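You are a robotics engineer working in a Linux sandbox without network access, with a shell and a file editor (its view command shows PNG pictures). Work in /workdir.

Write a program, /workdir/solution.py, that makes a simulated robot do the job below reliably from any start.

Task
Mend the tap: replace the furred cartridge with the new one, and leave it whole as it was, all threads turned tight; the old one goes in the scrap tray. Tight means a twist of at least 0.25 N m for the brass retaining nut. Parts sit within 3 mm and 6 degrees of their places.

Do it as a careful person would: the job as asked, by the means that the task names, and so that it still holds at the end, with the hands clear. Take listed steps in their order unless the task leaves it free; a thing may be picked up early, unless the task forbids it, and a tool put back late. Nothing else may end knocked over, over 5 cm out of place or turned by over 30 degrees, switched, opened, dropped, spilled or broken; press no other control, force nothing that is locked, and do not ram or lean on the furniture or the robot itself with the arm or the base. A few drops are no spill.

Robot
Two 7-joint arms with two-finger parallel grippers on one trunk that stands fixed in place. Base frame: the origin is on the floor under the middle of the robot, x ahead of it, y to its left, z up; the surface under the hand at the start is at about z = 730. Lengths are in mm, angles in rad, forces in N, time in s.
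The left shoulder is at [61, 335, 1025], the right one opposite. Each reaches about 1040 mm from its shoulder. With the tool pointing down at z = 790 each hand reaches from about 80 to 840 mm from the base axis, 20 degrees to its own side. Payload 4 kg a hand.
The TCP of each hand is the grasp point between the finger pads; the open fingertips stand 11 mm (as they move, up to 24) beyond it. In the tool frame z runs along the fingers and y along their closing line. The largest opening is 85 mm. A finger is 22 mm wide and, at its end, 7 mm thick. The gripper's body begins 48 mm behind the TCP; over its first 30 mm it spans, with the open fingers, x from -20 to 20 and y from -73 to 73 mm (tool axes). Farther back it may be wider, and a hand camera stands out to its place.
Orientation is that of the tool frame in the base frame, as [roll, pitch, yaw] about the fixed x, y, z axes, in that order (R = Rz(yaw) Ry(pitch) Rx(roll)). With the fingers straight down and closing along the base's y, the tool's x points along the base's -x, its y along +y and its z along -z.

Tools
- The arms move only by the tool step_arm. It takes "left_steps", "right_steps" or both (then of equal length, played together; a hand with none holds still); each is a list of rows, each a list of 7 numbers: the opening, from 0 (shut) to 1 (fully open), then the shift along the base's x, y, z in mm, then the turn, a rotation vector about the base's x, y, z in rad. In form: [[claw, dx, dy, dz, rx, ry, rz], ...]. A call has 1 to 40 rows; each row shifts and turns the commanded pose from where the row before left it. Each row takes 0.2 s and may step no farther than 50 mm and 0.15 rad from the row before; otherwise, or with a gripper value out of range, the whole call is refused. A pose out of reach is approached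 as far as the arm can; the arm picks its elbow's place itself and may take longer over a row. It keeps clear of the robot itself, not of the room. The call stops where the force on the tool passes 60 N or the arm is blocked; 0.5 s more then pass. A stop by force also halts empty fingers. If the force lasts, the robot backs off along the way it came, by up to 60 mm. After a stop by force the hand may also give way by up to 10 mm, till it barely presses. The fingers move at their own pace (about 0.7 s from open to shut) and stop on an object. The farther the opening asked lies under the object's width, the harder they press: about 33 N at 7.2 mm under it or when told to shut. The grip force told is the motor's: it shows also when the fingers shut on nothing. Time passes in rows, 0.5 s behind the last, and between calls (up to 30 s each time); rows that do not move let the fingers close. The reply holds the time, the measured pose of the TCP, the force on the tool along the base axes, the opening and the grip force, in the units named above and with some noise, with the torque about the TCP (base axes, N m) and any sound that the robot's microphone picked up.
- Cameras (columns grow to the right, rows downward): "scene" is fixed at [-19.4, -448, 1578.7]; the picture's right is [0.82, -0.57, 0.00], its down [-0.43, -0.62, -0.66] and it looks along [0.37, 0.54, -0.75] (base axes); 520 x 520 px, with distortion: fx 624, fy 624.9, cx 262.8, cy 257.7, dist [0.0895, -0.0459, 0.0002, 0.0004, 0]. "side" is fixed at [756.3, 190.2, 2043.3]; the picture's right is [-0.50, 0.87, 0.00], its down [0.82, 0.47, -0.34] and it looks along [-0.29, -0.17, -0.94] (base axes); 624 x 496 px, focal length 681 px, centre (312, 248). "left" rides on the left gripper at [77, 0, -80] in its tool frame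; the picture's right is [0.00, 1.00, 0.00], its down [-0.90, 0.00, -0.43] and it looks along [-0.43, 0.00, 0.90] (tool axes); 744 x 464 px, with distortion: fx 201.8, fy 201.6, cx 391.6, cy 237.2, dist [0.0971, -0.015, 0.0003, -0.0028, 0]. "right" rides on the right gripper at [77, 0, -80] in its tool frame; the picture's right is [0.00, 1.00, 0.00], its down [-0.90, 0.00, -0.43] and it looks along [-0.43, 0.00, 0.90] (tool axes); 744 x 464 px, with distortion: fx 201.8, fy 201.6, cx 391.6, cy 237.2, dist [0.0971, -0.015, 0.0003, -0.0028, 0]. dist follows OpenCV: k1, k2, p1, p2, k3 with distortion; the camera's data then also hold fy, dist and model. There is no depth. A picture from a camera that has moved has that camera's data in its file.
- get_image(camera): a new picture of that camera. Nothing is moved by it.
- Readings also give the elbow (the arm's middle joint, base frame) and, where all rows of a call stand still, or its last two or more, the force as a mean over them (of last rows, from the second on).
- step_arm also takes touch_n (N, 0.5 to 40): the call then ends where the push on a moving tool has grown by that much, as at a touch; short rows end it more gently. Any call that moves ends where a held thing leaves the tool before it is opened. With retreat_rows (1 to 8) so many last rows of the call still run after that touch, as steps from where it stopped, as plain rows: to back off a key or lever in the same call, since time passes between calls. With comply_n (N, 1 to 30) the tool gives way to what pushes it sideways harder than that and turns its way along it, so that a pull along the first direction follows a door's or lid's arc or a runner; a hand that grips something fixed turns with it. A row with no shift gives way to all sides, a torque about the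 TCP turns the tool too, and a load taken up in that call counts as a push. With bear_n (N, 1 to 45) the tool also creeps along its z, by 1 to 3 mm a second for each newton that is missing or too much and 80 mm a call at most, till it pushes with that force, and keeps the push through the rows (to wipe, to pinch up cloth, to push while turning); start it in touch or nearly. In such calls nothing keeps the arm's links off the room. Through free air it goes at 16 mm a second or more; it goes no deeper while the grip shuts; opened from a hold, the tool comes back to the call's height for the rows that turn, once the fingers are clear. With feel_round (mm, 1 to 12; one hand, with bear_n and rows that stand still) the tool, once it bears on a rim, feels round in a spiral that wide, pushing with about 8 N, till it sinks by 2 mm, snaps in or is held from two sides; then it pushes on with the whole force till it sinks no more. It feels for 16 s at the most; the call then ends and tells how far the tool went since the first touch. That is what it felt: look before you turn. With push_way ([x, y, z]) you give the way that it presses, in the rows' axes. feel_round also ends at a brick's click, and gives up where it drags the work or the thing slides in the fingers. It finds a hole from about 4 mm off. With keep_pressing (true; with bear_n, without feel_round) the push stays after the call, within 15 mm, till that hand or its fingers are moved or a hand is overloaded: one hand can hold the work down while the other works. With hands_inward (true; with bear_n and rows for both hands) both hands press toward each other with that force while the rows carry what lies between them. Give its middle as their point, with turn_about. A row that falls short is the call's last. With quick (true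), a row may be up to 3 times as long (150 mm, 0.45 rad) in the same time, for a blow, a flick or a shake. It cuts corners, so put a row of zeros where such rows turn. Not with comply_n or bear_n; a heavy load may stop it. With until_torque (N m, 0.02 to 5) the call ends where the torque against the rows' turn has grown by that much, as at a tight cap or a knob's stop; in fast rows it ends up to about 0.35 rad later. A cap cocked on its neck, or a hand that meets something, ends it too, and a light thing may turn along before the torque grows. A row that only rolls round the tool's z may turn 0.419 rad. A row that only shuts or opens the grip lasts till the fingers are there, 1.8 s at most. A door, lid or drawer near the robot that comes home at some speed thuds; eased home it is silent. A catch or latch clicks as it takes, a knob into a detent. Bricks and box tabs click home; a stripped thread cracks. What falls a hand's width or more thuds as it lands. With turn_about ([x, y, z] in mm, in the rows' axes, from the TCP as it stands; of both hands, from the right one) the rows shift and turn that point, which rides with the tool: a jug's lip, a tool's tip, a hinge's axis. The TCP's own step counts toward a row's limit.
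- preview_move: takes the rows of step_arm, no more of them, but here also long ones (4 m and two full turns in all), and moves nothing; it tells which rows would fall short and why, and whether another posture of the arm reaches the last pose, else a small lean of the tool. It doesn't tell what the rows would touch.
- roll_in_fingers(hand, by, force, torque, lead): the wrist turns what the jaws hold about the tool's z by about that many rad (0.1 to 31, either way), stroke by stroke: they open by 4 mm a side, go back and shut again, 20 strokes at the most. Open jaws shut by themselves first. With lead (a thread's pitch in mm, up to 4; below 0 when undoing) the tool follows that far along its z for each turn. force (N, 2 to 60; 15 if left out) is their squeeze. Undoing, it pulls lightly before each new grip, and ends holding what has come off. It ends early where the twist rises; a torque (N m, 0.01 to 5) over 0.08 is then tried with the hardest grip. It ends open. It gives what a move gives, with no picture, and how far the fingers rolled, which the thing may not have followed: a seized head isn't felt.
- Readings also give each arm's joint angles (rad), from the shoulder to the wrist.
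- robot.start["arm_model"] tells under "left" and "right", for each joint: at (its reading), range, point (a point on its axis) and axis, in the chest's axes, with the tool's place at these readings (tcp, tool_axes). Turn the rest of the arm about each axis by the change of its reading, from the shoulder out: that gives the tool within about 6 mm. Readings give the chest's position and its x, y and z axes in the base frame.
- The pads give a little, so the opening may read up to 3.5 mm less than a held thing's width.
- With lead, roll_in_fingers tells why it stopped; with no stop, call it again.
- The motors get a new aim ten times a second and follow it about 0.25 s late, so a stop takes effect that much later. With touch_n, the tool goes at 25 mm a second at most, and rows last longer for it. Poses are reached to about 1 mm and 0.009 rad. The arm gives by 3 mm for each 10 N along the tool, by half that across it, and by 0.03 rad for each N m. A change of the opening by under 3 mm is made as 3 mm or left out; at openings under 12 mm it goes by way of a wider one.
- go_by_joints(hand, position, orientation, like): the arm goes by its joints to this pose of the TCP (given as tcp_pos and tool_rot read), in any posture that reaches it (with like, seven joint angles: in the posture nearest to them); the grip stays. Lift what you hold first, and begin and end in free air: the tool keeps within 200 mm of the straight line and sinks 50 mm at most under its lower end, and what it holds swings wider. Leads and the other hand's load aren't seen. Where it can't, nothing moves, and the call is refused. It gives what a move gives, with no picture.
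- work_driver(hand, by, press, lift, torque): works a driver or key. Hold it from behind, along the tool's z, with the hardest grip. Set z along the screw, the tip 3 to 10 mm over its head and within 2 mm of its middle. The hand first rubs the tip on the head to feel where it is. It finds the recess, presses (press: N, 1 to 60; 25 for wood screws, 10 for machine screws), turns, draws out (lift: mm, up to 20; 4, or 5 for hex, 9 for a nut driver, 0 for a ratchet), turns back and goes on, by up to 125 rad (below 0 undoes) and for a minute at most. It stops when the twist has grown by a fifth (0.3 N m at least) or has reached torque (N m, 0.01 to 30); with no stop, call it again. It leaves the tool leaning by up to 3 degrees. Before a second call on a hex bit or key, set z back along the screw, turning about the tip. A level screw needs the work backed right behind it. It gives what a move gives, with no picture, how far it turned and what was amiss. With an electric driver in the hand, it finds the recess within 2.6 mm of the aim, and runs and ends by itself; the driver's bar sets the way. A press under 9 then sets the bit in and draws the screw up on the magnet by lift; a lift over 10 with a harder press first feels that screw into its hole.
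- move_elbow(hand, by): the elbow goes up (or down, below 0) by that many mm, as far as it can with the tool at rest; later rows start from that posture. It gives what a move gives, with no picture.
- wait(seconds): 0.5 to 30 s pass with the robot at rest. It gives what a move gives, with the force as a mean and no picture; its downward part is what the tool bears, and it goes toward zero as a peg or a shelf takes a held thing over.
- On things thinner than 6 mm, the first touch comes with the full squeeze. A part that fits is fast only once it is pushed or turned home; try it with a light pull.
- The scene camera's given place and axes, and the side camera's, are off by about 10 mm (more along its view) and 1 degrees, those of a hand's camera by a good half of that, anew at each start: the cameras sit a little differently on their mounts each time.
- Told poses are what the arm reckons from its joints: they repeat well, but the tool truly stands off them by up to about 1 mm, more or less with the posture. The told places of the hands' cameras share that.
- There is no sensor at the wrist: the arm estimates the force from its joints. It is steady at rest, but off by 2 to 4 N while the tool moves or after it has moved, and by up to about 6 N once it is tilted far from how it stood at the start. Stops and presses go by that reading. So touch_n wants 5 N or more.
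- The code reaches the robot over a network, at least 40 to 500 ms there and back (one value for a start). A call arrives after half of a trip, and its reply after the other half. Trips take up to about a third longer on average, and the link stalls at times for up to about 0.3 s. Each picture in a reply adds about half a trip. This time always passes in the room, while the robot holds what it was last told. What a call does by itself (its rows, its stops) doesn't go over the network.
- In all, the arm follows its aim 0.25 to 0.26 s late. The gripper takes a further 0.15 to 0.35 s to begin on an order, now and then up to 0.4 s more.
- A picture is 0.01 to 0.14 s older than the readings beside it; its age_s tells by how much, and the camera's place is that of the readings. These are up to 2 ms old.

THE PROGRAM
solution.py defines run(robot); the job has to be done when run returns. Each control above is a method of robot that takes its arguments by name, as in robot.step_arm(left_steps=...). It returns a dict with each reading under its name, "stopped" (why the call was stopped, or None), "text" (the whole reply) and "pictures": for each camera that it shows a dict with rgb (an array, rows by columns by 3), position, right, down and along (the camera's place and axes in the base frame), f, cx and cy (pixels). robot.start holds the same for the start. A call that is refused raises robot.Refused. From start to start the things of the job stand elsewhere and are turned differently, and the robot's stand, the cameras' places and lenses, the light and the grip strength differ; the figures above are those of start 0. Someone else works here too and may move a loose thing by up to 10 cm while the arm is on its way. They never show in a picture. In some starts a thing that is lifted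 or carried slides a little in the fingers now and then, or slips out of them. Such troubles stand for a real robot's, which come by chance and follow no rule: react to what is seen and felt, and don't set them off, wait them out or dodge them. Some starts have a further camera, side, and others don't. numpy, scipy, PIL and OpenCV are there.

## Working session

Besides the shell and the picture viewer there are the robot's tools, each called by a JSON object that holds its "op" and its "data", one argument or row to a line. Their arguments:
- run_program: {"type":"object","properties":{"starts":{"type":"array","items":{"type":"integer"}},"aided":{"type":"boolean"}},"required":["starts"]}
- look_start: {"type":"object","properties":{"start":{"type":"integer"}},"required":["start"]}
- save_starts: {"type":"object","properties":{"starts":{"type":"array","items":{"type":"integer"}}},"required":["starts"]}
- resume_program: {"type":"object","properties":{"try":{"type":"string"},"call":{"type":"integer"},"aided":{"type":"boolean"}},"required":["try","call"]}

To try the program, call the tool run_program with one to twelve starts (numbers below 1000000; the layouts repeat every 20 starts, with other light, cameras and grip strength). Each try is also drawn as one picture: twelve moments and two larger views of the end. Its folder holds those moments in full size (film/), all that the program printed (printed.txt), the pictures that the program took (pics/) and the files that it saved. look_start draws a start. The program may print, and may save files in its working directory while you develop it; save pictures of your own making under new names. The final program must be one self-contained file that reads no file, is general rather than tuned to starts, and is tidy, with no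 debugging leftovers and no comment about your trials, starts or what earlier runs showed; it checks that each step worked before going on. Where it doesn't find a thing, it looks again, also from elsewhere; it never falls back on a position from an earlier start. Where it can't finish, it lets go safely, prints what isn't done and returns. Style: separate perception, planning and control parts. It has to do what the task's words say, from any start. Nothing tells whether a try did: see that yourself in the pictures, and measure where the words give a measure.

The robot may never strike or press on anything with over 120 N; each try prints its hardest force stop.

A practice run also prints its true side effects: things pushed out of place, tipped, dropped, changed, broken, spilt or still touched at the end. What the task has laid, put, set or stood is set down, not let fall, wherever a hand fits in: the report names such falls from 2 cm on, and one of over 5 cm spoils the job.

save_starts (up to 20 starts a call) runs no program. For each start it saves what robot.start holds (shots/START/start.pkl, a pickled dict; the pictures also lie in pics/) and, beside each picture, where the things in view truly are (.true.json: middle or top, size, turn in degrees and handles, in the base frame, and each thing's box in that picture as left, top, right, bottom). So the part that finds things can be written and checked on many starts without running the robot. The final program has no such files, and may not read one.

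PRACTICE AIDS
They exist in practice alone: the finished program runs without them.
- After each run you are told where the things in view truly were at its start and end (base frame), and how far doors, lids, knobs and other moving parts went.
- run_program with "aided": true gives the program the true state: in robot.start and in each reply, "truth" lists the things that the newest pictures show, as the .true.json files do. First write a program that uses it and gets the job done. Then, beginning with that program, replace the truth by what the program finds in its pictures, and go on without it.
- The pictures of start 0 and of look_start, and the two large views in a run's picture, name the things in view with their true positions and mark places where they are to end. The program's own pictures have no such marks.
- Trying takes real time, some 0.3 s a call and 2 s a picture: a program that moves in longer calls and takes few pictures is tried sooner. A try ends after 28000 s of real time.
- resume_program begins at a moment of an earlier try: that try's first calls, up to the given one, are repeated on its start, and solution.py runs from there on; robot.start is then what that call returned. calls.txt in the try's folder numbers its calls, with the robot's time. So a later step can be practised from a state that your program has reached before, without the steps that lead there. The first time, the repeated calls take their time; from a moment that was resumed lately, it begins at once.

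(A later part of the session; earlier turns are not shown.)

View /workdir/view/a.png

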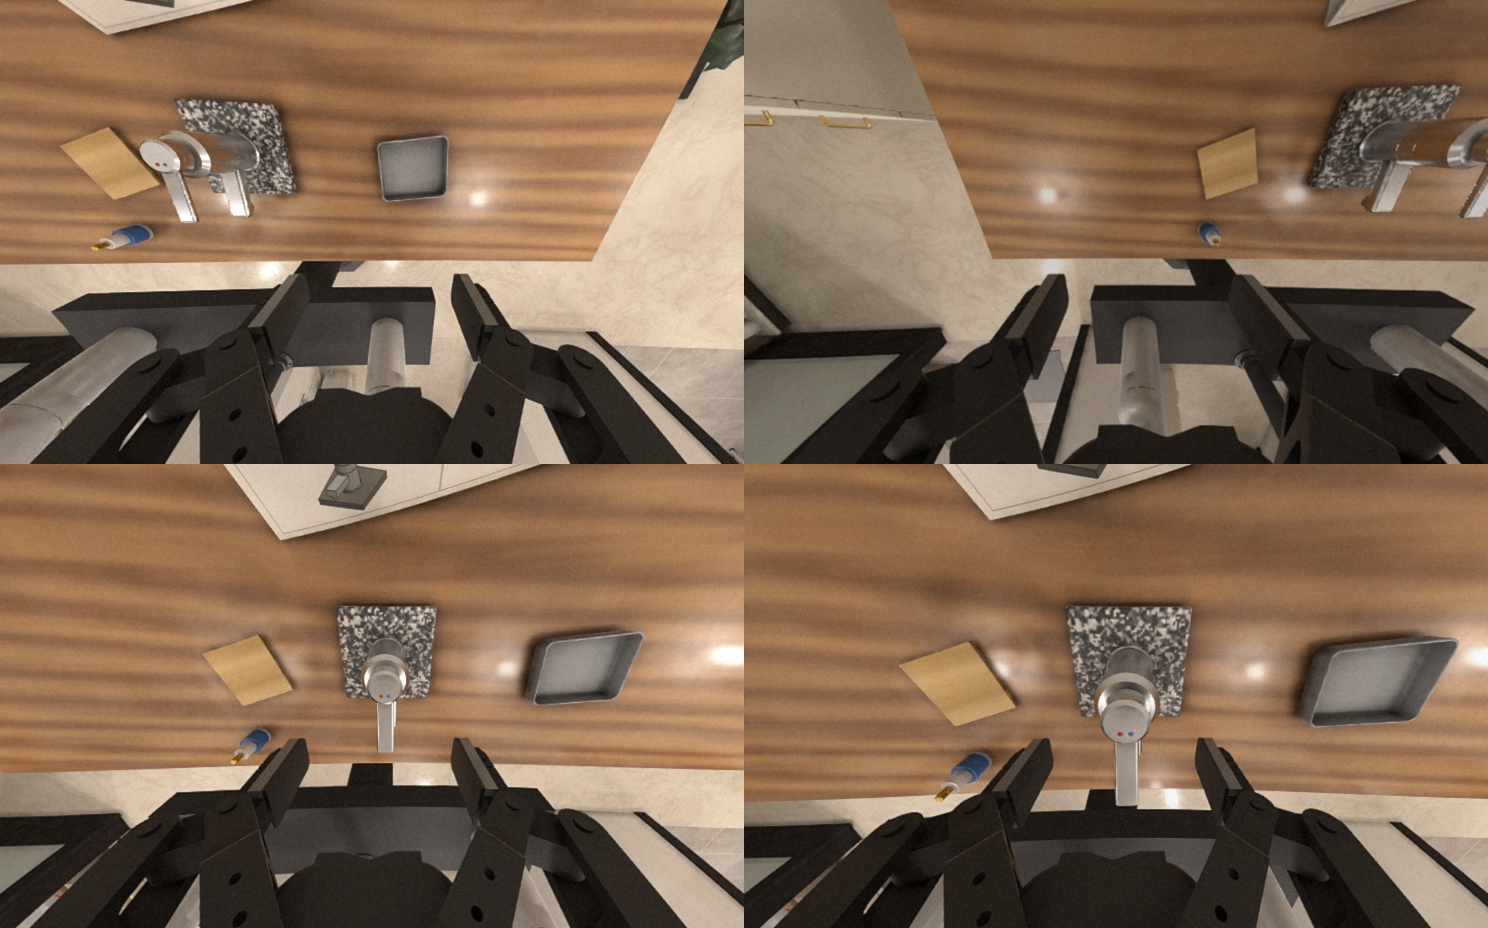

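```bash
cd /workdir; python3 - <<'E'
import pickle,numpy as np,cv2
from scipy.spatial.transform import Rotation as Rot
L=pickle.load(open('runs/018_start2/log.pkl','rb'))[3:]
def ortho(p,pos,Rm,z,c,half,res):
    K=np.array([[p['f'],0,p['cx']],[0,p['fy'],p['cy']],[0,0,1]])
    g=np.arange(-half,half,res); X,Y=np.meshgrid(c[0]+g,c[1]+g,indexing='ij')
    P=(np.stack([X,Y,0*X+z],-1).reshape(-1,3)-pos)@Rm.T
    uv=cv2.projectPoints(P,np.zeros(3),np.zeros(3),K,p['dist'])[0].reshape(*X.shape,2).astype(np.float32)
    return cv2.remap(p['rgb'].astype(np.float32).mean(2),uv[...,0],uv[...,1],cv2.INTER_CUBIC)
p0=L[0][3]['pictures']['right']; R0=np.array([p0['right'],p0['down'],p0['along']]); c0=L[0][1]; m0=np.array(L[0][2]['right_tcp_pos'])
def sh(a,b,res):
    W=np.eye(2,3,dtype=np.float32); _,W=cv2.findTransformECC(a,b,W,cv2.MOTION_TRANSLATION,(3,50,1e-6),None,3); return -W[::-1,2]*res
A=ortho(p0,p0['position'],R0,746,(586,-70),18,0.4); B=ortho(p0,p0['position'],R0,894,(531,-70),21,0.3)
for t,c,r,p in L:
    p=p['pictures']['right']; pos=p0['position']+(c-c0)
    a=ortho(p,pos,R0,746,(586,-70),18,0.4); b=ortho(p,pos,R0,894,(531,-70),21,0.3)
    print(t.ljust(5),'cmd',np.round(c-c0,1),'read-cmd',np.round(np.array(r['right_tcp_pos'])-m0-(c-c0),1),'true-cmd slab',np.round(sh(A,a,.4),2),'hub',np.round(sh(B,b,.3),2),r['right_tool_rot'])
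E
```

```text
low   cmd [0. 0. 0.] read-cmd [0. 0. 0.] true-cmd slab [0. 0.] hub [-0. -0.] [3.14, -0.002, 0.0]
still cmd [0. 0. 0.] read-cmd [-0.1  0.1  0.4] true-cmd slab [0.07 0.14] hub [-0.13  0.07] [-3.142, -0.002, 0.002]
x     cmd [0.3 0.  0. ] read-cmd [-0.4  0.   0.4] true-cmd slab [-0.24  0.14] hub [-0.44  0.06] [-3.142, -0.002, 0.002]
x     cmd [0.6 0.  0. ] read-cmd [ 0.6 -0.1  0.5] true-cmd slab [ 0.47 -0.08] hub [ 0.14 -0.1 ] [-3.142, -0.002, 0.002]
x     cmd [0.9 0.  0. ] read-cmd [0.2 0.  0.5] true-cmd slab [ 0.15 -0.02] hub [-0.2  -0.07] [-3.142, -0.002, 0.002]
x     cmd [1.2 0.  0. ] read-cmd [-0.1  0.   0.5] true-cmd slab [-0.13 -0.04] hub [-0.49 -0.1 ] [-3.142, -0.002, 0.002]
x     cmd [1.5 0.  0. ] read-cmd [ 0.4 -0.2  0.4] true-cmd slab [ 0.62 -0.28] hub [ 0.   -0.29] [-3.142, -0.002, 0.002]
x     cmd [1.8 0.  0. ] read-cmd [ 0.1 -0.1  0.3] true-cmd slab [ 0.25 -0.2 ] hub [-0.34 -0.21] [-3.142, -0.002, 0.002]
x     cmd [2.1 0.  0. ] read-cmd [-0.2 -0.1  0.3] true-cmd slab [-0.06 -0.21] hub [-0.65 -0.21] [-3.142, -0.002, 0.002]
y     cmd [2.1 0.3 0. ] read-cmd [0.  0.3 0.4] true-cmd slab [0.1  0.54] hub [-0.49  0.34] [-3.142, -0.002, 0.002]
y     cmd [2.1 0.6 0. ] read-cmd [ 0.  -0.1  0.3] true-cmd slab [0.12 0.17] hub [-0.53 -0.08] [-3.142, -0.002, 0.002]
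y     cmd [2.1 0.9 0. ] read-cmd [ 0.1 -0.4  0.3] true-cmd slab [ 0.08 -0.12] hub [-0.52 -0.35] [-3.142, -0.002, 0.002]
y     cmd [2.1 1.2 0. ] read-cmd [ 0.  -0.7  0.3] true-cmd slab [ 0.1  -0.43] hub [-0.51 -0.67] [-3.142, -0.002, 0.002]
y     cmd [2.1 1.5 0. ] read-cmd [0.2 0.4 0.2] true-cmd slab [0.22 0.22] hub [-0.41 -0.12] [-3.142, -0.002, 0.002]
y     cmd [2.1 1.8 0. ] read-cmd [ 0.2 -0.1  0.2] true-cmd slab [ 0.25 -0.05] hub [-0.46 -0.39] [-3.142, -0.002, 0.002]
y     cmd [2.1 2.1 0. ] read-cmd [ 0.2 -0.4  0.2] true-cmd slab [ 0.21 -0.38] hub [-0.44 -0.71] [-3.142, -0.002, 0.002]
-y    cmd [2.1 1.6 0. ] read-cmd [0.2 0.2 0.2] true-cmd slab [0.25 0.14] hub [-0.44 -0.18] [-3.142, -0.002, 0.002]
-y    cmd [2.1 1.1 0. ] read-cmd [0.2 0.6 0.2] true-cmd slab [0.23 0.63] hub [-0.43  0.29] [-3.142, -0.002, 0.002]
-y    cmd [2.1 0.6 0. ] read-cmd [0.1 0.  0.5] true-cmd slab [0.13 0.12] hub [-0.55 -0.09] [-3.142, -0.002, 0.002]
-y    cmd [2.1 0.1 0. ] read-cmd [0.1 0.6 0.5] true-cmd slab [0.09 0.62] hub [-0.51  0.43] [-3.142, -0.002, 0.002]
-x    cmd [1.6 0.1 0. ] read-cmd [0.6 0.6 0.5] true-cmd slab [0.63 0.61] hub [-0.    0.41] [-3.142, -0.002, 0.002]
-x    cmd [1.1 0.1 0. ] read-cmd [-0.1 -0.5  0.4] true-cmd slab [ 0.01 -0.27] hub [-0.41 -0.29] [-3.142, -0.002, 0.002]
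-x    cmd [0.6 0.1 0. ] read-cmd [ 0.4 -0.5  0.4] true-cmd slab [ 0.52 -0.29] hub [ 0.11 -0.28] [-3.142, -0.002, 0.002]
-x    cmd [0.1 0.1 0. ] read-cmd [ 0.1 -0.1  0.2] true-cmd slab [ 0.01 -0.12] hub [-0.22 -0.18] [-3.142, -0.002, 0.002]
z     cmd [ 0.1  0.1 -2.5] read-cmd [ 0.1 -0.2  0.4] true-cmd slab [ 0.16 -0.06] hub [-0.43 -0.15] [-3.142, -0.002, 0.002]
z     cmd [ 0.1  0.1 -5. ] read-cmd [ 0.2 -0.1  0.5] true-cmd slab [0.33 0.02] hub [-0.73 -0.12] [-3.142, -0.002, 0.002]
z     cmd [ 0.1  0.1 -7.5] read-cmd [0.3 0.  0.4] true-cmd slab [0.38 0.02] hub [-0.74 -0.14] [3.14, -0.002, 0.002]
z     cmd [  0.1   0.1 -10. ] read-cmd [ 0.7 -0.1  0.7] true-cmd slab [0.6 0.1] hub [-1.02 -0.08] [3.14, -0.002, 0.002]
z     cmd [  0.1   0.1 -12.5] read-cmd [0.3 0.2 0.8] true-cmd slab [0.43 0.14] hub [-1.19 -0.03] [-3.142, -0.002, 0.002]
z     cmd [  0.1   0.1 -15. ] read-cmd [0.3 0.  0.8] true-cmd slab [0.31 0.05] hub [-1.68 -0.16] [-3.142, -0.002, 0.002]
back  cmd [  0.1   0.1 -15. ] read-cmd [ 0.3 -0.1  0.7] true-cmd slab [0.17 0.  ] hub [-1.75 -0.22] [3.14, -0.002, 0.002]
back  cmd [  0.1   0.1 -15. ] read-cmd [0.4 0.  0.4] true-cmd slab [0.29 0.36] hub [-1.33  0.13] [3.14, -0.002, 0.0]
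back  cmd [  0.1   0.1 -15. ] read-cmd [0.2 0.1 0.4] true-cmd slab [-0.09  0.4 ] hub [-1.95  0.21] [3.14, -0.001, 0.0]
```

```bash
cd /workdir; cat > aided3.py <<'E'
import numpy as np, pickle
from scipy.spatial.transform import Rotation as Rot
def turn(v): return Rot.from_rotvec(np.array(v,float)).as_matrix()
def upright(yaw): return turn([0,0,yaw])@np.diag([1.,-1,-1])
LOG=[]; T={}
def note(r,tag):
    for t in r.get('truth') or []:
        if 'centre' in t:
            n=t['name']
            if n in T and np.linalg.norm(np.array(T[n]['centre'])-t['centre'])>3 and n not in tag: print('  !!MOVED',n,T[n]['centre'],t['centre'],tag,r.get('time_s'))
            T[n]=t
    LOG.append((tag,{k:v for k,v in r.items() if k not in('text',)}))
    if r.get('heard'): print('      heard',r['heard'],tag)
class Arm:
    def __init__(s, robot, hand):
        s.robot=robot; s.hand=hand; s.r=robot.start; s.claw=1.; s.tag=''; s.sg=1 if hand=='left' else -1; s.aim=s.pos; s.held=None
    @property
    def pos(s): return np.array(s.r[s.hand+'_tcp_pos'],float)
    @property
    def R(s): return Rot.from_euler('xyz',s.r[s.hand+'_tool_rot']).as_matrix()
    @property
    def yaw(s): return np.arctan2(s.R[1,0],s.R[0,0])
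    @property
    def op(s): return s.r[s.hand+'_opening']
    def b(s,tag=''):
        r=s.r;h=s.hand
        print(tag,'t=%.0f'%r['time_s'],r[h+'_tcp_pos'],'F',r[h+'_ft_force'],'Tz',r[h+'_wrist_torque'][2],'op',r[h+'_opening'],np.round(r[h+'_joint angles'],1),(r['stopped'] or '')[:70])
    def rows(s,rows,**kw):
        s.r=s.robot.step_arm(**{s.hand+'_steps':[[float(v) for v in r] for r in rows]},**kw); note(s.r,s.tag)
        want=s.aim+np.sum(rows,0)[1:4]
        s.aim=s.pos if s.r['stopped'] or np.linalg.norm(s.pos-want)>2 else want+0.4*(s.pos-want)
        if 'out of reach' in s.r['text']: print('   REACH',[l for l in s.r['text'].split('\n') if 'reach' in l])
        if s.r['stopped'] and 'asked' not in s.r['stopped']: s.b('   STOP'); print(s.r['stopped'])
        if s.held:
            n=s.held[0]; rel=s.R.T@(c(n)-s.pos)
            if np.linalg.norm(rel-s.held[1])>1.9: print('  !!SLID',n,np.round(s.held[1],1),np.round(rel,1),T[n],s.tag); s.b('   '); s.held=(n,rel); s.pic('slid '+n)
    def by(s,d,w=(0,0,0),n=1,**kw): s.rows([[s.claw,*(np.array(d)/n),*(np.array(w)/n)]]*n,**kw)
    def go(s,*pts,R=None,step=45,**kw):
        rows=[]; p=s.aim; Rc=s.R
        for i,q in enumerate(pts):
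            q=np.array(q,float); d=q-p
            w=np.zeros(3) if R is None else Rot.from_matrix(R@Rc.T).as_rotvec()
            n=max(1,int(np.ceil(max(np.linalg.norm(d)/step,np.linalg.norm(w)/0.14))))
            rows+=[[s.claw,*(d/n),*(w/n)]]*n; p=q
            if R is not None: Rc=R
        s.rows(rows,**kw)
    def joints(s,p,yaw=0.):
        az=np.arctan2(p[1]-s.sg*335,p[0]-60)
        s.r=s.robot.go_by_joints(hand=s.hand,position=[float(v) for v in p],orientation=[np.pi,0.,float(yaw)],like=[float(v) for v in(-s.sg*az,0.4,0,1.5,0,1.25,s.sg*(az-yaw))]); note(s.r,s.tag); s.aim=s.pos
    def fine(s,q,R=None,first=10):
        q=np.array(q,float)
        s.go(q+[0,0,first],R=R,step=20); s.go(q,R=R)
    def spin(s,a,dz=0,**kw):
        s.by([0,0,dz],-a*s.R[:,2],int(np.ceil(abs(a)/0.4)),**kw)
    def grip(s,mm):
        if mm>0: s.held=None
        s.claw=min(1,mm/85.); s.by([0,0,0])
    def take(s,name):
        s.grip(0); s.held=(name,s.R.T@(c(name)-s.pos))
    def pic(s,tag,cam=None):
        r=s.robot.get_image(camera=cam or s.hand); r=dict(r); r['reading']={k:v for k,v in s.r.items() if k!='pictures'}; note(r,'pic '+tag)
def c(name): return np.array(T[name]['centre'],float)
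def show(name): t=T[name]; print('      ',name,t['centre'],t['yaw'],t['tilt'])
def axis():
    t=T['mixer tap body']; a=np.radians(t['yaw']+90); return np.array(t['centre'][:2])+16*np.array([np.cos(a),np.sin(a)])
P={'chrome tap lever':(868,25.5,38,60),'chrome dome cover':(822,38,58,80),'red limiter ring':(851,25.5,31,52),'brass retaining nut':(826,27,50,70),'black pressure ring':(839,25,34,55),'furred cartridge':(802,65,22,50),'new cartridge':(802,65,22,50)}
def hub(name):
    p=c(name)[:2]
    if 'lever' in name: a=np.radians(T[name]['yaw']+90); p=p+31.3*np.array([np.cos(a),np.sin(a)])
    return p
def spots(n):
    ax=axis(); out=[]
    obs=[(c('scrap tray')[:2],150),(c('spares board')[:2],130),(c('new cartridge')[:2],110),(ax,160),(ax-[70,0],130)]
    cand=[np.array([x,y]) for x in np.arange(ax[0]-230,ax[0]+30,10) for y in np.arange(-500,300,10)]
    cand=[p for p in cand if 330<np.hypot(p[0]-60,p[1]+335)<650 and p[0]>230]
    cand.sort(key=lambda p:np.linalg.norm(p-ax))
    for k in range(n):
        for p in cand:
            if all(np.linalg.norm(p-o)>r for o,r in obs): out.append(p); obs.append((p,85)); break
        if k==0: obs.append((p-[60,0],75))
    return out
U=upright(0)
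def held(A,name):
    foot,h,w,op=P[name]
    if abs(A.op-w)>3: print('LOST',name,A.op); A.held=None; A.by([0,0,0],n=5); show(name); A.pic('lost '+name); A.pic('lost scene '+name,'scene'); show(name); return False
    return True
def setdown(A,p,z,op,name):
    A.go([*p,A.pos[2]],[*p,z+12],R=U)
    if not held(A,name): return
    A.pic('before down '+name)
    A.by([0,0,-18],n=6,touch_n=6); A.grip(op); A.go([*p,z+50]); A.pic('parked '+name); show(name)
def fetch(A,name):
  for attempt in range(3):
    foot,h,w,op=P[name]; A.tag='fetch '+name
    if T[name]['tilt']>5:
        if 'cartridge' in name: stand(A,name)
        else: raise RuntimeError('not upright')
    p=hub(name); p0=p; A.claw=op/85
    A.go([*A.pos[:2],930],[*p,930],[*p,T[name]['foot_top_z'][0]+h+50],R=U); A.pic('before '+name); p=hub(name); z=T[name]['foot_top_z'][0]+h
    if np.linalg.norm(p-p0)>3: print('  !!MOVED',name,p0,p)
    A.go([*p,z+50]); p1=hub(name); A.fine([*p1,z])
    if np.linalg.norm(p-hub(name))>3: print('  !!MOVED late',name,p,p1,hub(name))
    A.take(name); A.pic('gripped '+name); A.go([*p,888+h]); A.pic('lifted '+name)
    if not held(A,name): continue
    ax=axis()
    A.go([*ax,888+h]); A.pic('over tap '+name)
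    if held(A,name): return
def direction(name):
    a=np.radians(T[name]['yaw']); return a
def stand(A,name):
    A.tag='stand '+name; show(name)
    a=direction(name); u=np.array([np.cos(a),np.sin(a),0]); 
    p=c(name); A.claw=65/85
    A.go([*A.pos[:2],930],[*p[:2],930],[*p[:2],810],R=U); A.pic('lying '+name)
    pic=LOG[-1][1]['pictures'][A.hand]; rgb=pic['rgb'].astype(int); vv,uu=np.nonzero((rgb[...,2]>rgb[...,0]+25)&(rgb[...,2]>rgb[...,1]+10))
    d=pic['along']+pic['right']*(np.median(uu)-pic['cx'])/pic['f']+pic['down']*(np.median(vv)-pic['cy'])/pic['f']
    blue=pic['position']+d*(755-pic['position'][2])/d[2]; p=c(name)
    best=max(range(4),key=lambda k:np.dot((p-blue)[:2],[np.cos(a+k*np.pi/2),np.sin(a+k*np.pi/2)])); a+=best*np.pi/2; print('  quarter',best,np.round(p-blue))
    u=np.array([np.cos(a),np.sin(a),0]); g=p-u*19; g[2]=755.5
    ax=axis(); obs=[(c('spares board')[:2],125),(ax,190)]
    cand=[np.array([x,y]) for x in np.arange(ax[0]-200,ax[0]+30,10) for y in np.arange(100,520,10) if 350<np.hypot(x-60,y-335)<560]
    cand=[q for q in cand if all(np.linalg.norm(q+[0,k]-o)>r for o,r in obs for k in(0,60))]
    q=min(cand,key=lambda q:np.linalg.norm(q-g[:2])); b=np.pi/2+np.arctan2(q[1]-335,q[0]-60)
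    da=(b-a+np.pi)%(2*np.pi)-np.pi
    yaw=min([(a+k*np.pi+np.pi)%(2*np.pi)-np.pi for k in(0,1)],key=lambda y:max(abs(y),abs(y+da))); print('  stage',q,'yaw',yaw,'da',da)
    A.go([*g[:2],810]); A.spin(yaw); A.pic('lying2 '+name); A.go(g,R=upright(yaw),step=20); A.take(name); A.b('  top grip'); A.pic('lying gripped '+name)
    A.go(g+[0,0,25],[*q,780]); A.spin(da); A.by([0,0,-30],n=10,touch_n=6); A.b('  down'); A.grip(65); A.go([*q,840]); show(name); A.pic('staged '+name)
    u=np.array([np.cos(b),np.sin(b),0]); side=np.cross([0,0,1],u); al=np.radians(50)
    g=c(name)-u*17; z=-u*np.sin(al)-np.array([0,0,np.cos(al)]); R0=upright(b+np.pi); 
    dy=(b+np.pi-A.yaw+np.pi)%(2*np.pi)-np.pi; want=(b+np.pi+np.pi)%(2*np.pi)-np.pi; A.spin(want-A.yaw)
    R1=turn(side*al)@R0; print(R1[:,2],z,R1[:,0])
    tcp=g-z*13; A.go(tcp-z*60,R=R1); A.b('  pre'); A.pic('tilted '+name); A.pic('tilted scene','scene'); A.go(tcp,step=15,touch_n=10); A.b('  at'); A.take(name); A.b('  grip'); A.pic('tilted grip '+name)
    A.go(tcp+[0,0,70]); R2=turn([0,0,np.pi])@turn(-side*np.pi/2)@R1
    A.spin(A.sg*np.pi); A.b('  rolled'); A.go(A.aim,R=R2); A.b('  rolled2'); show(name); A.pic('rolled '+name)
    A.go([*A.aim[:2],730+22.5+13*np.cos(np.pi/2-al)+10]); A.by([0,0,-18],n=6,touch_n=6); A.b('  stood'); A.pic('stood scene','scene'); A.grip(65); A.go(A.aim-A.R[:,2]*80); show(name)
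    A.go([*A.aim[:2],930],R=upright(A.yaw)); A.b('  up'); A.joints([*q,930]); A.b('  norm')
def calviews(A):
    ax=axis(); sh=np.array([60,A.sg*335]); d=np.linalg.norm(ax-sh); p=ax if d<640 else sh+(ax-sh)*640/d
    az=np.arctan2(*(p-sh)[::-1]); A.claw=1
    A.go([*p,1020],R=U); A.pic('cal')
    A.go([*p,930]); A.pic('cal')
    A.go([*p,940],R=upright(az+1.6)); A.pic('cal')
    A.go([*p,940],R=upright(az)); A.go([*p,940],R=upright(az-1.6)); A.pic('cal')
    A.go([*p,950],R=turn([0,-0.45,0])@U); A.pic('cal')
    A.go([*p,950],R=turn([A.sg*-0.4,0,0])@U); A.pic('cal')
    A.joints([*p,950])
def run(robot):
    try: job(robot)
    except Exception as e: print('FAILED',repr(e))
    pickle.dump(LOG,open('log.pkl','wb'))
def press(A,name,op,z):
    ax=axis(); A.go([*ax,z+8]); A.grip(op); A.by([0,0,-12],n=4,touch_n=6); tot=0
    for k in range(10):
        d=9 if k==0 else 3; tot+=d
        A.by([0,0,-d],n=2); print('%.1f@%.1f'%(A.r['right_ft_force'][2],A.pos[2]),end=' ')
        if A.r.get('heard') or A.r['right_ft_force'][2]>45: break
    print(); A.by([0,0,tot+15],n=3); show(name)
def job(robot):
    note(robot.start,'start')
    L=Arm(robot,'left'); A=Arm(robot,'right')
    for a in(A,L): a.joints([480,a.sg*335,1080])
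    for a in(A,L): a.pic('ready')
    A.pic('ready','scene')
    calviews(L); name='new cartridge'
    if T[name]['tilt']>5: stand(L,name)
    L.go([*L.pos[:2],960],[400,400,1060],R=U)
    calviews(A)
    order=list(P)[:6]; sp=spots(5)
    for i,name in enumerate(order):
        foot,h,w,op=P[name]; A.tag='take '+name; print(name)
        A.claw=op/85; A.go([*A.pos[:2],930],[*axis(),930],R=U); A.pic('ontap '+name); ax=axis(); A.go([*ax,930])
        if 'nut' in name:
            az=np.arctan2(ax[1]+335,ax[0]-60); A.spin(az-2.1)
        A.fine([*ax,foot+h])
        if 'nut' in name:
            for k in range(5):
                A.grip(0); A.spin(4.2,1.0)
                if k<4: A.grip(op); A.spin(-4.2); A.go([*ax,A.aim[2]])
            A.b('  undone'); show(name)
            h=A.pos[2]-830.5
        if i<2:
            A.grip(0)
            for k in range(10):
                A.by([0,0,2.5]); print('%.1f'%A.r['right_ft_force'][2],end=' ')
                if A.r.get('heard'): break
            print()
        A.take(name); A.pic('ontap gripped '+name)
        A.go([*ax,888+h],step=15)
        if 'nut' in name: A.go(A.aim,R=U)
        A.pic('lifted off '+name)
        if not held(A,name): continue
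        setdown(A,sp[i] if i<5 else c('scrap tray')[:2],(730 if i<5 else 734)+h,op,name)
        if 'nut' in name: A.go([*A.aim[:2],930]); A.joints(A.aim); A.b('  norm')
    name='new cartridge'
    A.go([*A.pos[:2],930],[400,-400,1060])
    fetch(L,name); L.tag='put '+name
    L.fine([*axis(),906]); L.held=None; L.by([0,0,-45],n=15,touch_n=8); L.b('  in'); L.grip(55); L.by([0,0,63],n=3); L.pic('seated '+name); show(name); L.go([400,400,1060])
    for name in order[4::-1]:
        foot,h,w,op=P[name]; print(name)
        fetch(A,name); A.tag='put '+name; ax=axis()
        if 'nut' in name: az=np.arctan2(ax[1]+335,ax[0]-60); A.spin(az+2.1); A.pic('over tap2 '+name)
        A.fine([*ax,(883 if 'lever' in name else 864)+h],first=6); A.pic('near '+name); print('  err',np.round(A.pos[:2]-ax,1))
        d=foot+h-A.pos[2]-5; A.held=None
        A.by([0,0,d],n=int(np.ceil(-d/3)),touch_n=7); A.b('  touch'); show(name)
        if 'nut' in name:
            for k in range(6):
                A.grip(0); A.by([0,0,-1])
                A.spin(-4.2,-1.0,until_torque=0.45)
                A.b('  turn')
                if A.r['stopped']: break
                A.grip(op); A.spin(4.2,1)
            for q in range(4): A.spin(-0.03); print('   tz',A.r['right_wrist_torque'][2],T[name]['yaw'],end='')
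            print()
        A.grip(op)
        if 'dome' in name: press(A,name,28,868.5+24)
        if 'lever' in name: press(A,name,10,895.5+24)
        A.go([*ax,930])
        if 'nut' in name: A.joints([*ax,940])
        A.claw=.7; A.go([*ax,930],R=U); A.pic('seated '+name); show(name)
    A.go([400,-400,1060])
E
cp aided3.py solution.py
```

```text
(no output)
```

{"op": "run_program", "data": {
  "starts": [20,23,25,35,36,21,24,29,30,32,33,37],
  "aided": true
}}

```text
start 20: the program ran to its end; ended at 486 s after 353 calls; force stops 0; side effects: none; picture: runs/019_start20/film.png
truly, at the start (base frame, mm): new cartridge middle [309.0, 232.0, 747.0], turned 56.0 degrees; chrome dome cover middle [431.0, -20.0, 845.0], turned -90.0 degrees; chrome tap lever middle [400.0, -20.0, 881.0], turned -90.0 degrees; scrap tray top [407.0, -274.0, 734.0], turned -119.0 degrees; scrap tray middle [407.0, -274.0, 744.0], turned -119.0 degrees; mixer tap body middle [415.0, -20.0, 783.0], turned -90.0 degrees; mixer tap leaflet middle [694.0, 91.0, 863.0], turned -95.0 degrees; spares board middle [427.0, 207.0, 734.0], turned -126.0 degrees
truly, at the end (base frame, mm): new cartridge middle [433.0, -21.0, 841.0], turned -105.0 degrees; black pressure ring middle [433.0, -21.0, 843.0], turned -97.0 degrees; red limiter ring middle [432.0, -21.0, 855.0], turned -58.0 degrees; brass retaining nut middle [433.0, -22.0, 838.0], turned 16.0 degrees; chrome dome cover middle [433.0, -22.0, 845.0], turned -90.0 degrees; chrome tap lever middle [402.0, -20.0, 881.0], turned -92.0 degrees; furred cartridge middle [407.0, -274.0, 773.0], turned -92.0 degrees; scrap tray top [407.0, -274.0, 734.0], turned -119.0 degrees; scrap tray middle [407.0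, -274.0, 744.0], turned -119.0 degrees; spares board middle [427.0, 207.0, 734.0], turned -126.0 degrees
aining nut
  err [-0.6  0.1]
  touch t=344 [435.1, -21.5, 857.4] F [0.2, 0.8, 1.6] Tz 0.26 op 49.2 [ 0.   1.1 -1.3  1.6  1.1  1.3  1.3] stopped in row 14 (right hand): the force on the tool changed by as mu
       brass retaining nut [434.0, -21.0, 843.0] 35.0 0
  turn t=349 [434.3, -20.7, 856.4] F [-0.6, 0.3, 2.2] Tz 0.28 op 49.2 [ 1.3  0.9  1.2  1.7 -0.9  1.2 -1.3] 
  turn t=361 [434.2, -22.1, 855.0] F [-0.3, -1.3, 2.4] Tz 0.18 op 49.6 [ 1.4  0.9  1.2  1.7 -0.9  1.2 -1.3] 
  turn t=373 [434.4, -22.1, 853.9] F [1.8, -0.6, 1.7] Tz 0.29 op 50.0 [ 1.3  0.9  1.2  1.7 -0.9  1.2 -1.3] 
  turn t=387 [434.4, -21.6, 853.1] F [0.0, -0.1, 4.4] Tz -0.06 op 49.2 [ 1.3  0.9  1.2  1.7 -0.9  1.2 -1.3] 
  turn t=397 [435.0, -20.8, 852.4] F [-0.6, 0.7, -0.2] Tz -0.01 op 49.2 [ 0.9  0.6  0.3  1.7 -0.2  0.9  0. ] stopped in row 7 (right hand): the torque grew by the amount asked; th
   tz 1.02 20.0   tz 0.31 19.0   tz 0.72 17.0   tz 0.65 16.0
       brass retaining nut [433.0, -22.0, 838.0] 16.0 0
red limiter ring
  err [-0.3 -0.1]
  touch t=423 [432.6, -20.9, 876.5] F [0.5, 1.1, 1.6] Tz 0.07 op 31.5 [ 0.8  0.6  0.1  1.6 -0.1  0.9 -0.6] stopped in row 6 (right hand): the force on the tool changed by as muc
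       red limiter ring [432.0, -21.0, 855.0] -58.0 0
       red limiter ring [432.0, -21.0, 855.0] -58.0 0
chrome dome cover
  err [-0.3  0.8]
  touch t=444 [433.1, -20.8, 861.9] F [-0.4, 1.5, 1.4] Tz -0.07 op 58.0 [ 0.8  0.6  0.1  1.6 -0.1  0.9 -0.6] stopped in row 16 (right hand): the force on the tool changed by as mu
       chrome dome cover [433.0, -21.0, 846.0] -90.0 0
15.5@890.3       heard snap put chrome dome cover
18.9@889.7 
   STOP t=454 [432.6, -20.8, 906.6] F [-0.4, 0.6, -1.7] Tz 0.03 op 25.6 [ 0.8  0.6  0.1  1.6 -0.1  1.  -0.6] stopped in row 3 (right hand): the held thing left the tool; the comma
stopped in row 3 (right hand): the held thing left the tool; the commanded pose is now the measured one
       chrome dome cover [433.0, -22.0, 845.0] -90.0 0
       chrome dome cover [433.0, -22.0, 845.0] -90.0 0
chrome tap lever
  err [-0.4  0.1]
  touch t=470 [433.7, -21.2, 895.6] F [0.2, 0.7, 1.0] Tz 0.06 op 38.0 [ 0.7  0.6  0.1  1.6 -0.1  1.  -0.6] stopped in row 7 (right hand): the force on the tool changed by as muc
       chrome tap lever [402.0, -20.0, 882.0] -91.0 0
14.8@916.4 20.3@916.3 25.7@916.2       heard snap put chrome tap lever
29.9@915.4 
       chrome tap lever [402.0, -20.0, 881.0] -92.0 0
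       chrome tap lever [402.0, -20.0, 881.0] -92.0 0

start 23: the program ran to its end; ended at 537 s after 392 calls; force stops 0; side effects: none; picture: runs/019_start23/film.png
truly, at the start (base frame, mm): new cartridge middle [485.0, 341.0, 747.0], turned -38.0 degrees; chrome dome cover middle [581.0, -20.0, 845.0], turned -90.0 degrees; chrome tap lever middle [550.0, -20.0, 881.0], turned -90.0 degrees; scrap tray top [484.0, -320.0, 734.0], turned -116.0 degrees; spares board middle [435.0, 235.0, 734.0], turned -128.0 degrees; mixer tap body middle [565.0, -20.0, 783.0], turned -90.0 degrees; scrap tray middle [484.0, -320.0, 744.0], turned -116.0 degrees
truly, at the end (base frame, mm): new cartridge middle [580.0, -23.0, 841.0], turned 143.0 degrees; black pressure ring middle [579.0, -24.0, 843.0], turned -91.0 degrees; red limiter ring middle [580.0, -24.0, 855.0], turned -91.0 degrees; chrome dome cover middle [580.0, -23.0, 845.0], turned -89.0 degrees; chrome tap lever middle [549.0, -20.0, 881.0], turned -96.0 degrees; furred cartridge middle [483.0, -319.0, 773.0], turned -91.0 degrees; scrap tray top [484.0, -320.0, 734.0], turned -116.0 degrees; scrap tray middle [484.0, -320.0, 744.0], turned -116.0 degrees; spares board middle [435.0, 234.0, 734.0], turned -128.0 degrees
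 err [ 0.  -0.3]
  touch t=393 [580.0, -21.8, 857.6] F [-1.4, 0.3, -0.7] Tz 0.16 op 49.6 [ 0.1  1.1 -1.   1.1  0.8  1.3  1.6] stopped in row 15 (right hand): the force on the tool changed by as mu
       brass retaining nut [580.0, -23.0, 843.0] 33.0 0
  turn t=398 [580.2, -22.3, 856.6] F [0.1, 3.1, 1.5] Tz -0.01 op 49.6 [ 1.   1.   1.1  1.2 -0.9  1.4 -1.6] 
  turn t=411 [580.5, -22.1, 856.1] F [2.3, 0.4, 1.9] Tz 0.21 op 50.0 [ 0.9  1.   1.   1.2 -0.8  1.3 -1.6] 
  turn t=424 [580.2, -22.4, 855.4] F [0.4, -1.6, 3.5] Tz -0.02 op 49.6 [ 1.   1.   1.1  1.2 -0.9  1.4 -1.6] 
  turn t=436 [580.1, -22.4, 854.2] F [3.1, 3.2, 1.5] Tz 0.03 op 49.2 [ 1.   1.   1.   1.2 -0.8  1.3 -1.6] 
  turn t=448 [579.1, -21.6, 853.1] F [0.0, 1.2, 1.2] Tz 0.25 op 49.2 [ 0.7  0.9  0.3  1.2 -0.3  1.1 -0.6] stopped in row 8 (right hand): the torque grew by the amount asked; th
   tz 1.05 22.0   tz 0.95 21.0   tz 0.47 21.0   tz 0.82 21.0
       brass retaining nut [580.0, -23.0, 838.0] 21.0 0
red limiter ring
  err [-0.1 -0.4]
  touch t=474 [579.8, -23.1, 876.7] F [-1.0, -1.6, 0.8] Tz 0.06 op 31.6 [ 0.7  0.8  0.3  1.1 -0.3  1.2 -0.4] stopped in row 6 (right hand): the force on the tool changed by as muc
       red limiter ring [580.0, -24.0, 855.0] -91.0 0
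       red limiter ring [580.0, -24.0, 855.0] -91.0 0
chrome dome cover
  err [-0.2 -0.1]
  touch t=494 [580.3, -22.1, 861.1] F [0.6, -0.3, -0.6] Tz 0.15 op 58.0 [ 0.7  0.9  0.3  1.1 -0.3  1.2 -0.4] stopped in row 16 (right hand): the force on the tool changed by as mu
       chrome dome cover [580.0, -23.0, 846.0] -90.0 0
17.1@891.0       heard snap put chrome dome cover
20.8@889.5 
   STOP t=503 [579.8, -24.2, 902.9] F [-2.1, 0.1, -0.6] Tz -0.09 op 29.2 [ 0.7  0.8  0.3  1.1 -0.3  1.3 -0.4] stopped in row 3 (right hand): the held thing left the tool; the comma
stopped in row 3 (right hand): the held thing left the tool; the commanded pose is now the measured one
       chrome dome cover [580.0, -23.0, 845.0] -89.0 0
       chrome dome cover [580.0, -23.0, 845.0] -89.0 0
chrome tap lever
  err [ 0.5 -0. ]
  touch t=519 [579.7, -22.6, 903.1] F [-0.9, 0.8, -0.2] Tz 0.07 op 38.0 [ 0.7  0.8  0.3  1.1 -0.2  1.3 -0.4] stopped in row 5 (right hand): the force on the tool changed by as muc
       chrome tap lever [549.0, -23.0, 891.0] -91.0 0
15.3@917.2 19.8@917.2 24.1@917.1 28.1@916.9       heard snap put chrome tap lever
31.1@916.0 
       chrome tap lever [549.0, -20.0, 881.0] -96.0 0
       chrome tap lever [549.0, -20.0, 881.0] -96.0 0

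start 25: the program ran to its end; ended at 534 s after 353 calls; force stops 0; side effects: none; picture: runs/019_start25/film.png
truly, at the start (base frame, mm): new cartridge middle [537.0, 193.0, 747.0], turned 104.0 degrees; chrome dome cover middle [531.0, -70.0, 845.0], turned -90.0 degrees; chrome tap lever middle [500.0, -70.0, 881.0], turned -90.0 degrees; scrap tray top [531.0, -312.0, 734.0], turned -123.0 degrees; scrap tray middle [531.0, -312.0, 744.0], turned -123.0 degrees; spares board middle [424.0, 217.0, 734.0], turned -78.0 degrees; mixer tap body middle [515.0, -70.0, 783.0], turned -90.0 degrees
truly, at the end (base frame, mm): new cartridge middle [531.0, -70.0, 841.0], turned 62.0 degrees; black pressure ring middle [531.0, -70.0, 843.0], turned -90.0 degrees; red limiter ring middle [531.0, -70.0, 855.0], turned -90.0 degrees; brass retaining nut middle [531.0, -70.0, 838.0], turned 27.0 degrees; chrome dome cover middle [531.0, -70.0, 845.0], turned -90.0 degrees; chrome tap lever middle [500.0, -71.0, 881.0], turned -89.0 degrees; furred cartridge middle [532.0, -312.0, 773.0], turned -90.0 degrees; scrap tray top [531.0, -312.0, 734.0], turned -123.0 degrees; scrap tray middle [531.0, -312.0, 744.0], turned -123.0 degrees; spares board middle [424.0, 217.0, 734.0], turned -78.0 degrees
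2.  -0.8 14.2] {'name': 'brass retaining nut', 'centre': [529.0, -70.0, 901.0], 'size': [50.0, 50.0, 25.0], 'yaw': 29.0, 'tilt': 0, 'foot_top_z': [888.0, 913.0]} put brass retaining nut
    t=373 [531.1, -70.3, 915.2] F [-2.6, 0.9, -2.0] Tz -0.05 op 49.7 [-0.   1.  -1.2  1.3  0.9  1.4  1.5] 
  err [-0.1  0.5]
  touch t=379 [532.2, -70.5, 857.7] F [0.6, 1.6, 0.5] Tz 0.11 op 49.1 [-0.   1.  -1.1  1.4  0.9  1.3  1.4] stopped in row 14 (right hand): the force on the tool changed by as mu
       brass retaining nut [531.0, -70.0, 843.0] 27.0 0
  turn t=385 [532.1, -68.6, 857.4] F [-0.1, 2.6, 4.8] Tz -0.02 op 49.1 [ 1.1  1.   1.1  1.5 -0.9  1.3 -1.4] 
  turn t=398 [532.0, -70.4, 856.2] F [-0.8, 0.6, 0.7] Tz 0.07 op 50.0 [ 1.1  0.9  1.1  1.5 -0.8  1.2 -1.5] 
  turn t=411 [532.1, -70.3, 855.4] F [-1.7, 1.4, 1.2] Tz -0.01 op 50.0 [ 1.1  0.9  1.1  1.5 -0.8  1.2 -1.5] 
  turn t=423 [532.1, -70.0, 854.2] F [2.4, -0.5, 0.8] Tz -0.01 op 49.1 [ 1.1  1.   1.1  1.5 -0.9  1.3 -1.4] 
  turn t=435 [531.9, -70.1, 852.9] F [-1.8, 1.5, -1.7] Tz -0.23 op 49.7 [ 0.6  0.7  0.2  1.4 -0.2  1.   0. ] stopped in row 7 (right hand): the torque grew by the amount asked; th
   tz -0.19 29.0   tz 0.09 28.0   tz 0.12 27.0   tz 0.12 27.0
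       brass retaining nut [531.0, -70.0, 838.0] 27.0 0
red limiter ring
  err [0.1 0.4]
  touch t=463 [530.7, -69.8, 876.6] F [-3.6, 1.5, -0.4] Tz -0.02 op 31.7 [ 0.5  0.7  0.1  1.4 -0.   1.  -0.5] stopped in row 7 (right hand): the force on the tool changed by as muc
       red limiter ring [531.0, -70.0, 855.0] -90.0 0
       red limiter ring [531.0, -70.0, 855.0] -90.0 0
chrome dome cover
  err [-0.2  0.6]
  touch t=486 [530.9, -69.9, 861.9] F [-3.2, 2.2, 1.0] Tz 0.05 op 58.0 [ 0.5  0.7  0.   1.4 -0.   1.  -0.5] stopped in row 16 (right hand): the force on the tool changed by as mu
       chrome dome cover [530.0, -70.0, 846.0] -90.0 0
13.1@890.7       heard snap put chrome dome cover
16.0@889.7 
       chrome dome cover [531.0, -70.0, 845.0] -90.0 0
       chrome dome cover [531.0, -70.0, 845.0] -90.0 0
chrome tap lever
  err [ 0.5 -0.4]
  touch t=516 [530.8, -70.1, 894.8] F [-1.8, 2.0, 0.7] Tz 0.1 op 38.0 [ 0.5  0.7  0.   1.4 -0.   1.1 -0.5] stopped in row 7 (right hand): the force on the tool changed by as muc
       chrome tap lever [499.0, -70.0, 882.0] -90.0 0
16.2@916.4 21.2@916.3 26.0@916.3       heard snap put chrome tap lever
28.8@915.4 
       chrome tap lever [500.0, -71.0, 881.0] -89.0 0
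       chrome tap lever [500.0, -71.0, 881.0] -89.0 0

start 35: the program ran to its end; ended at 454 s after 355 calls; force stops 0; side effects: none; picture: runs/019_start35/film.png
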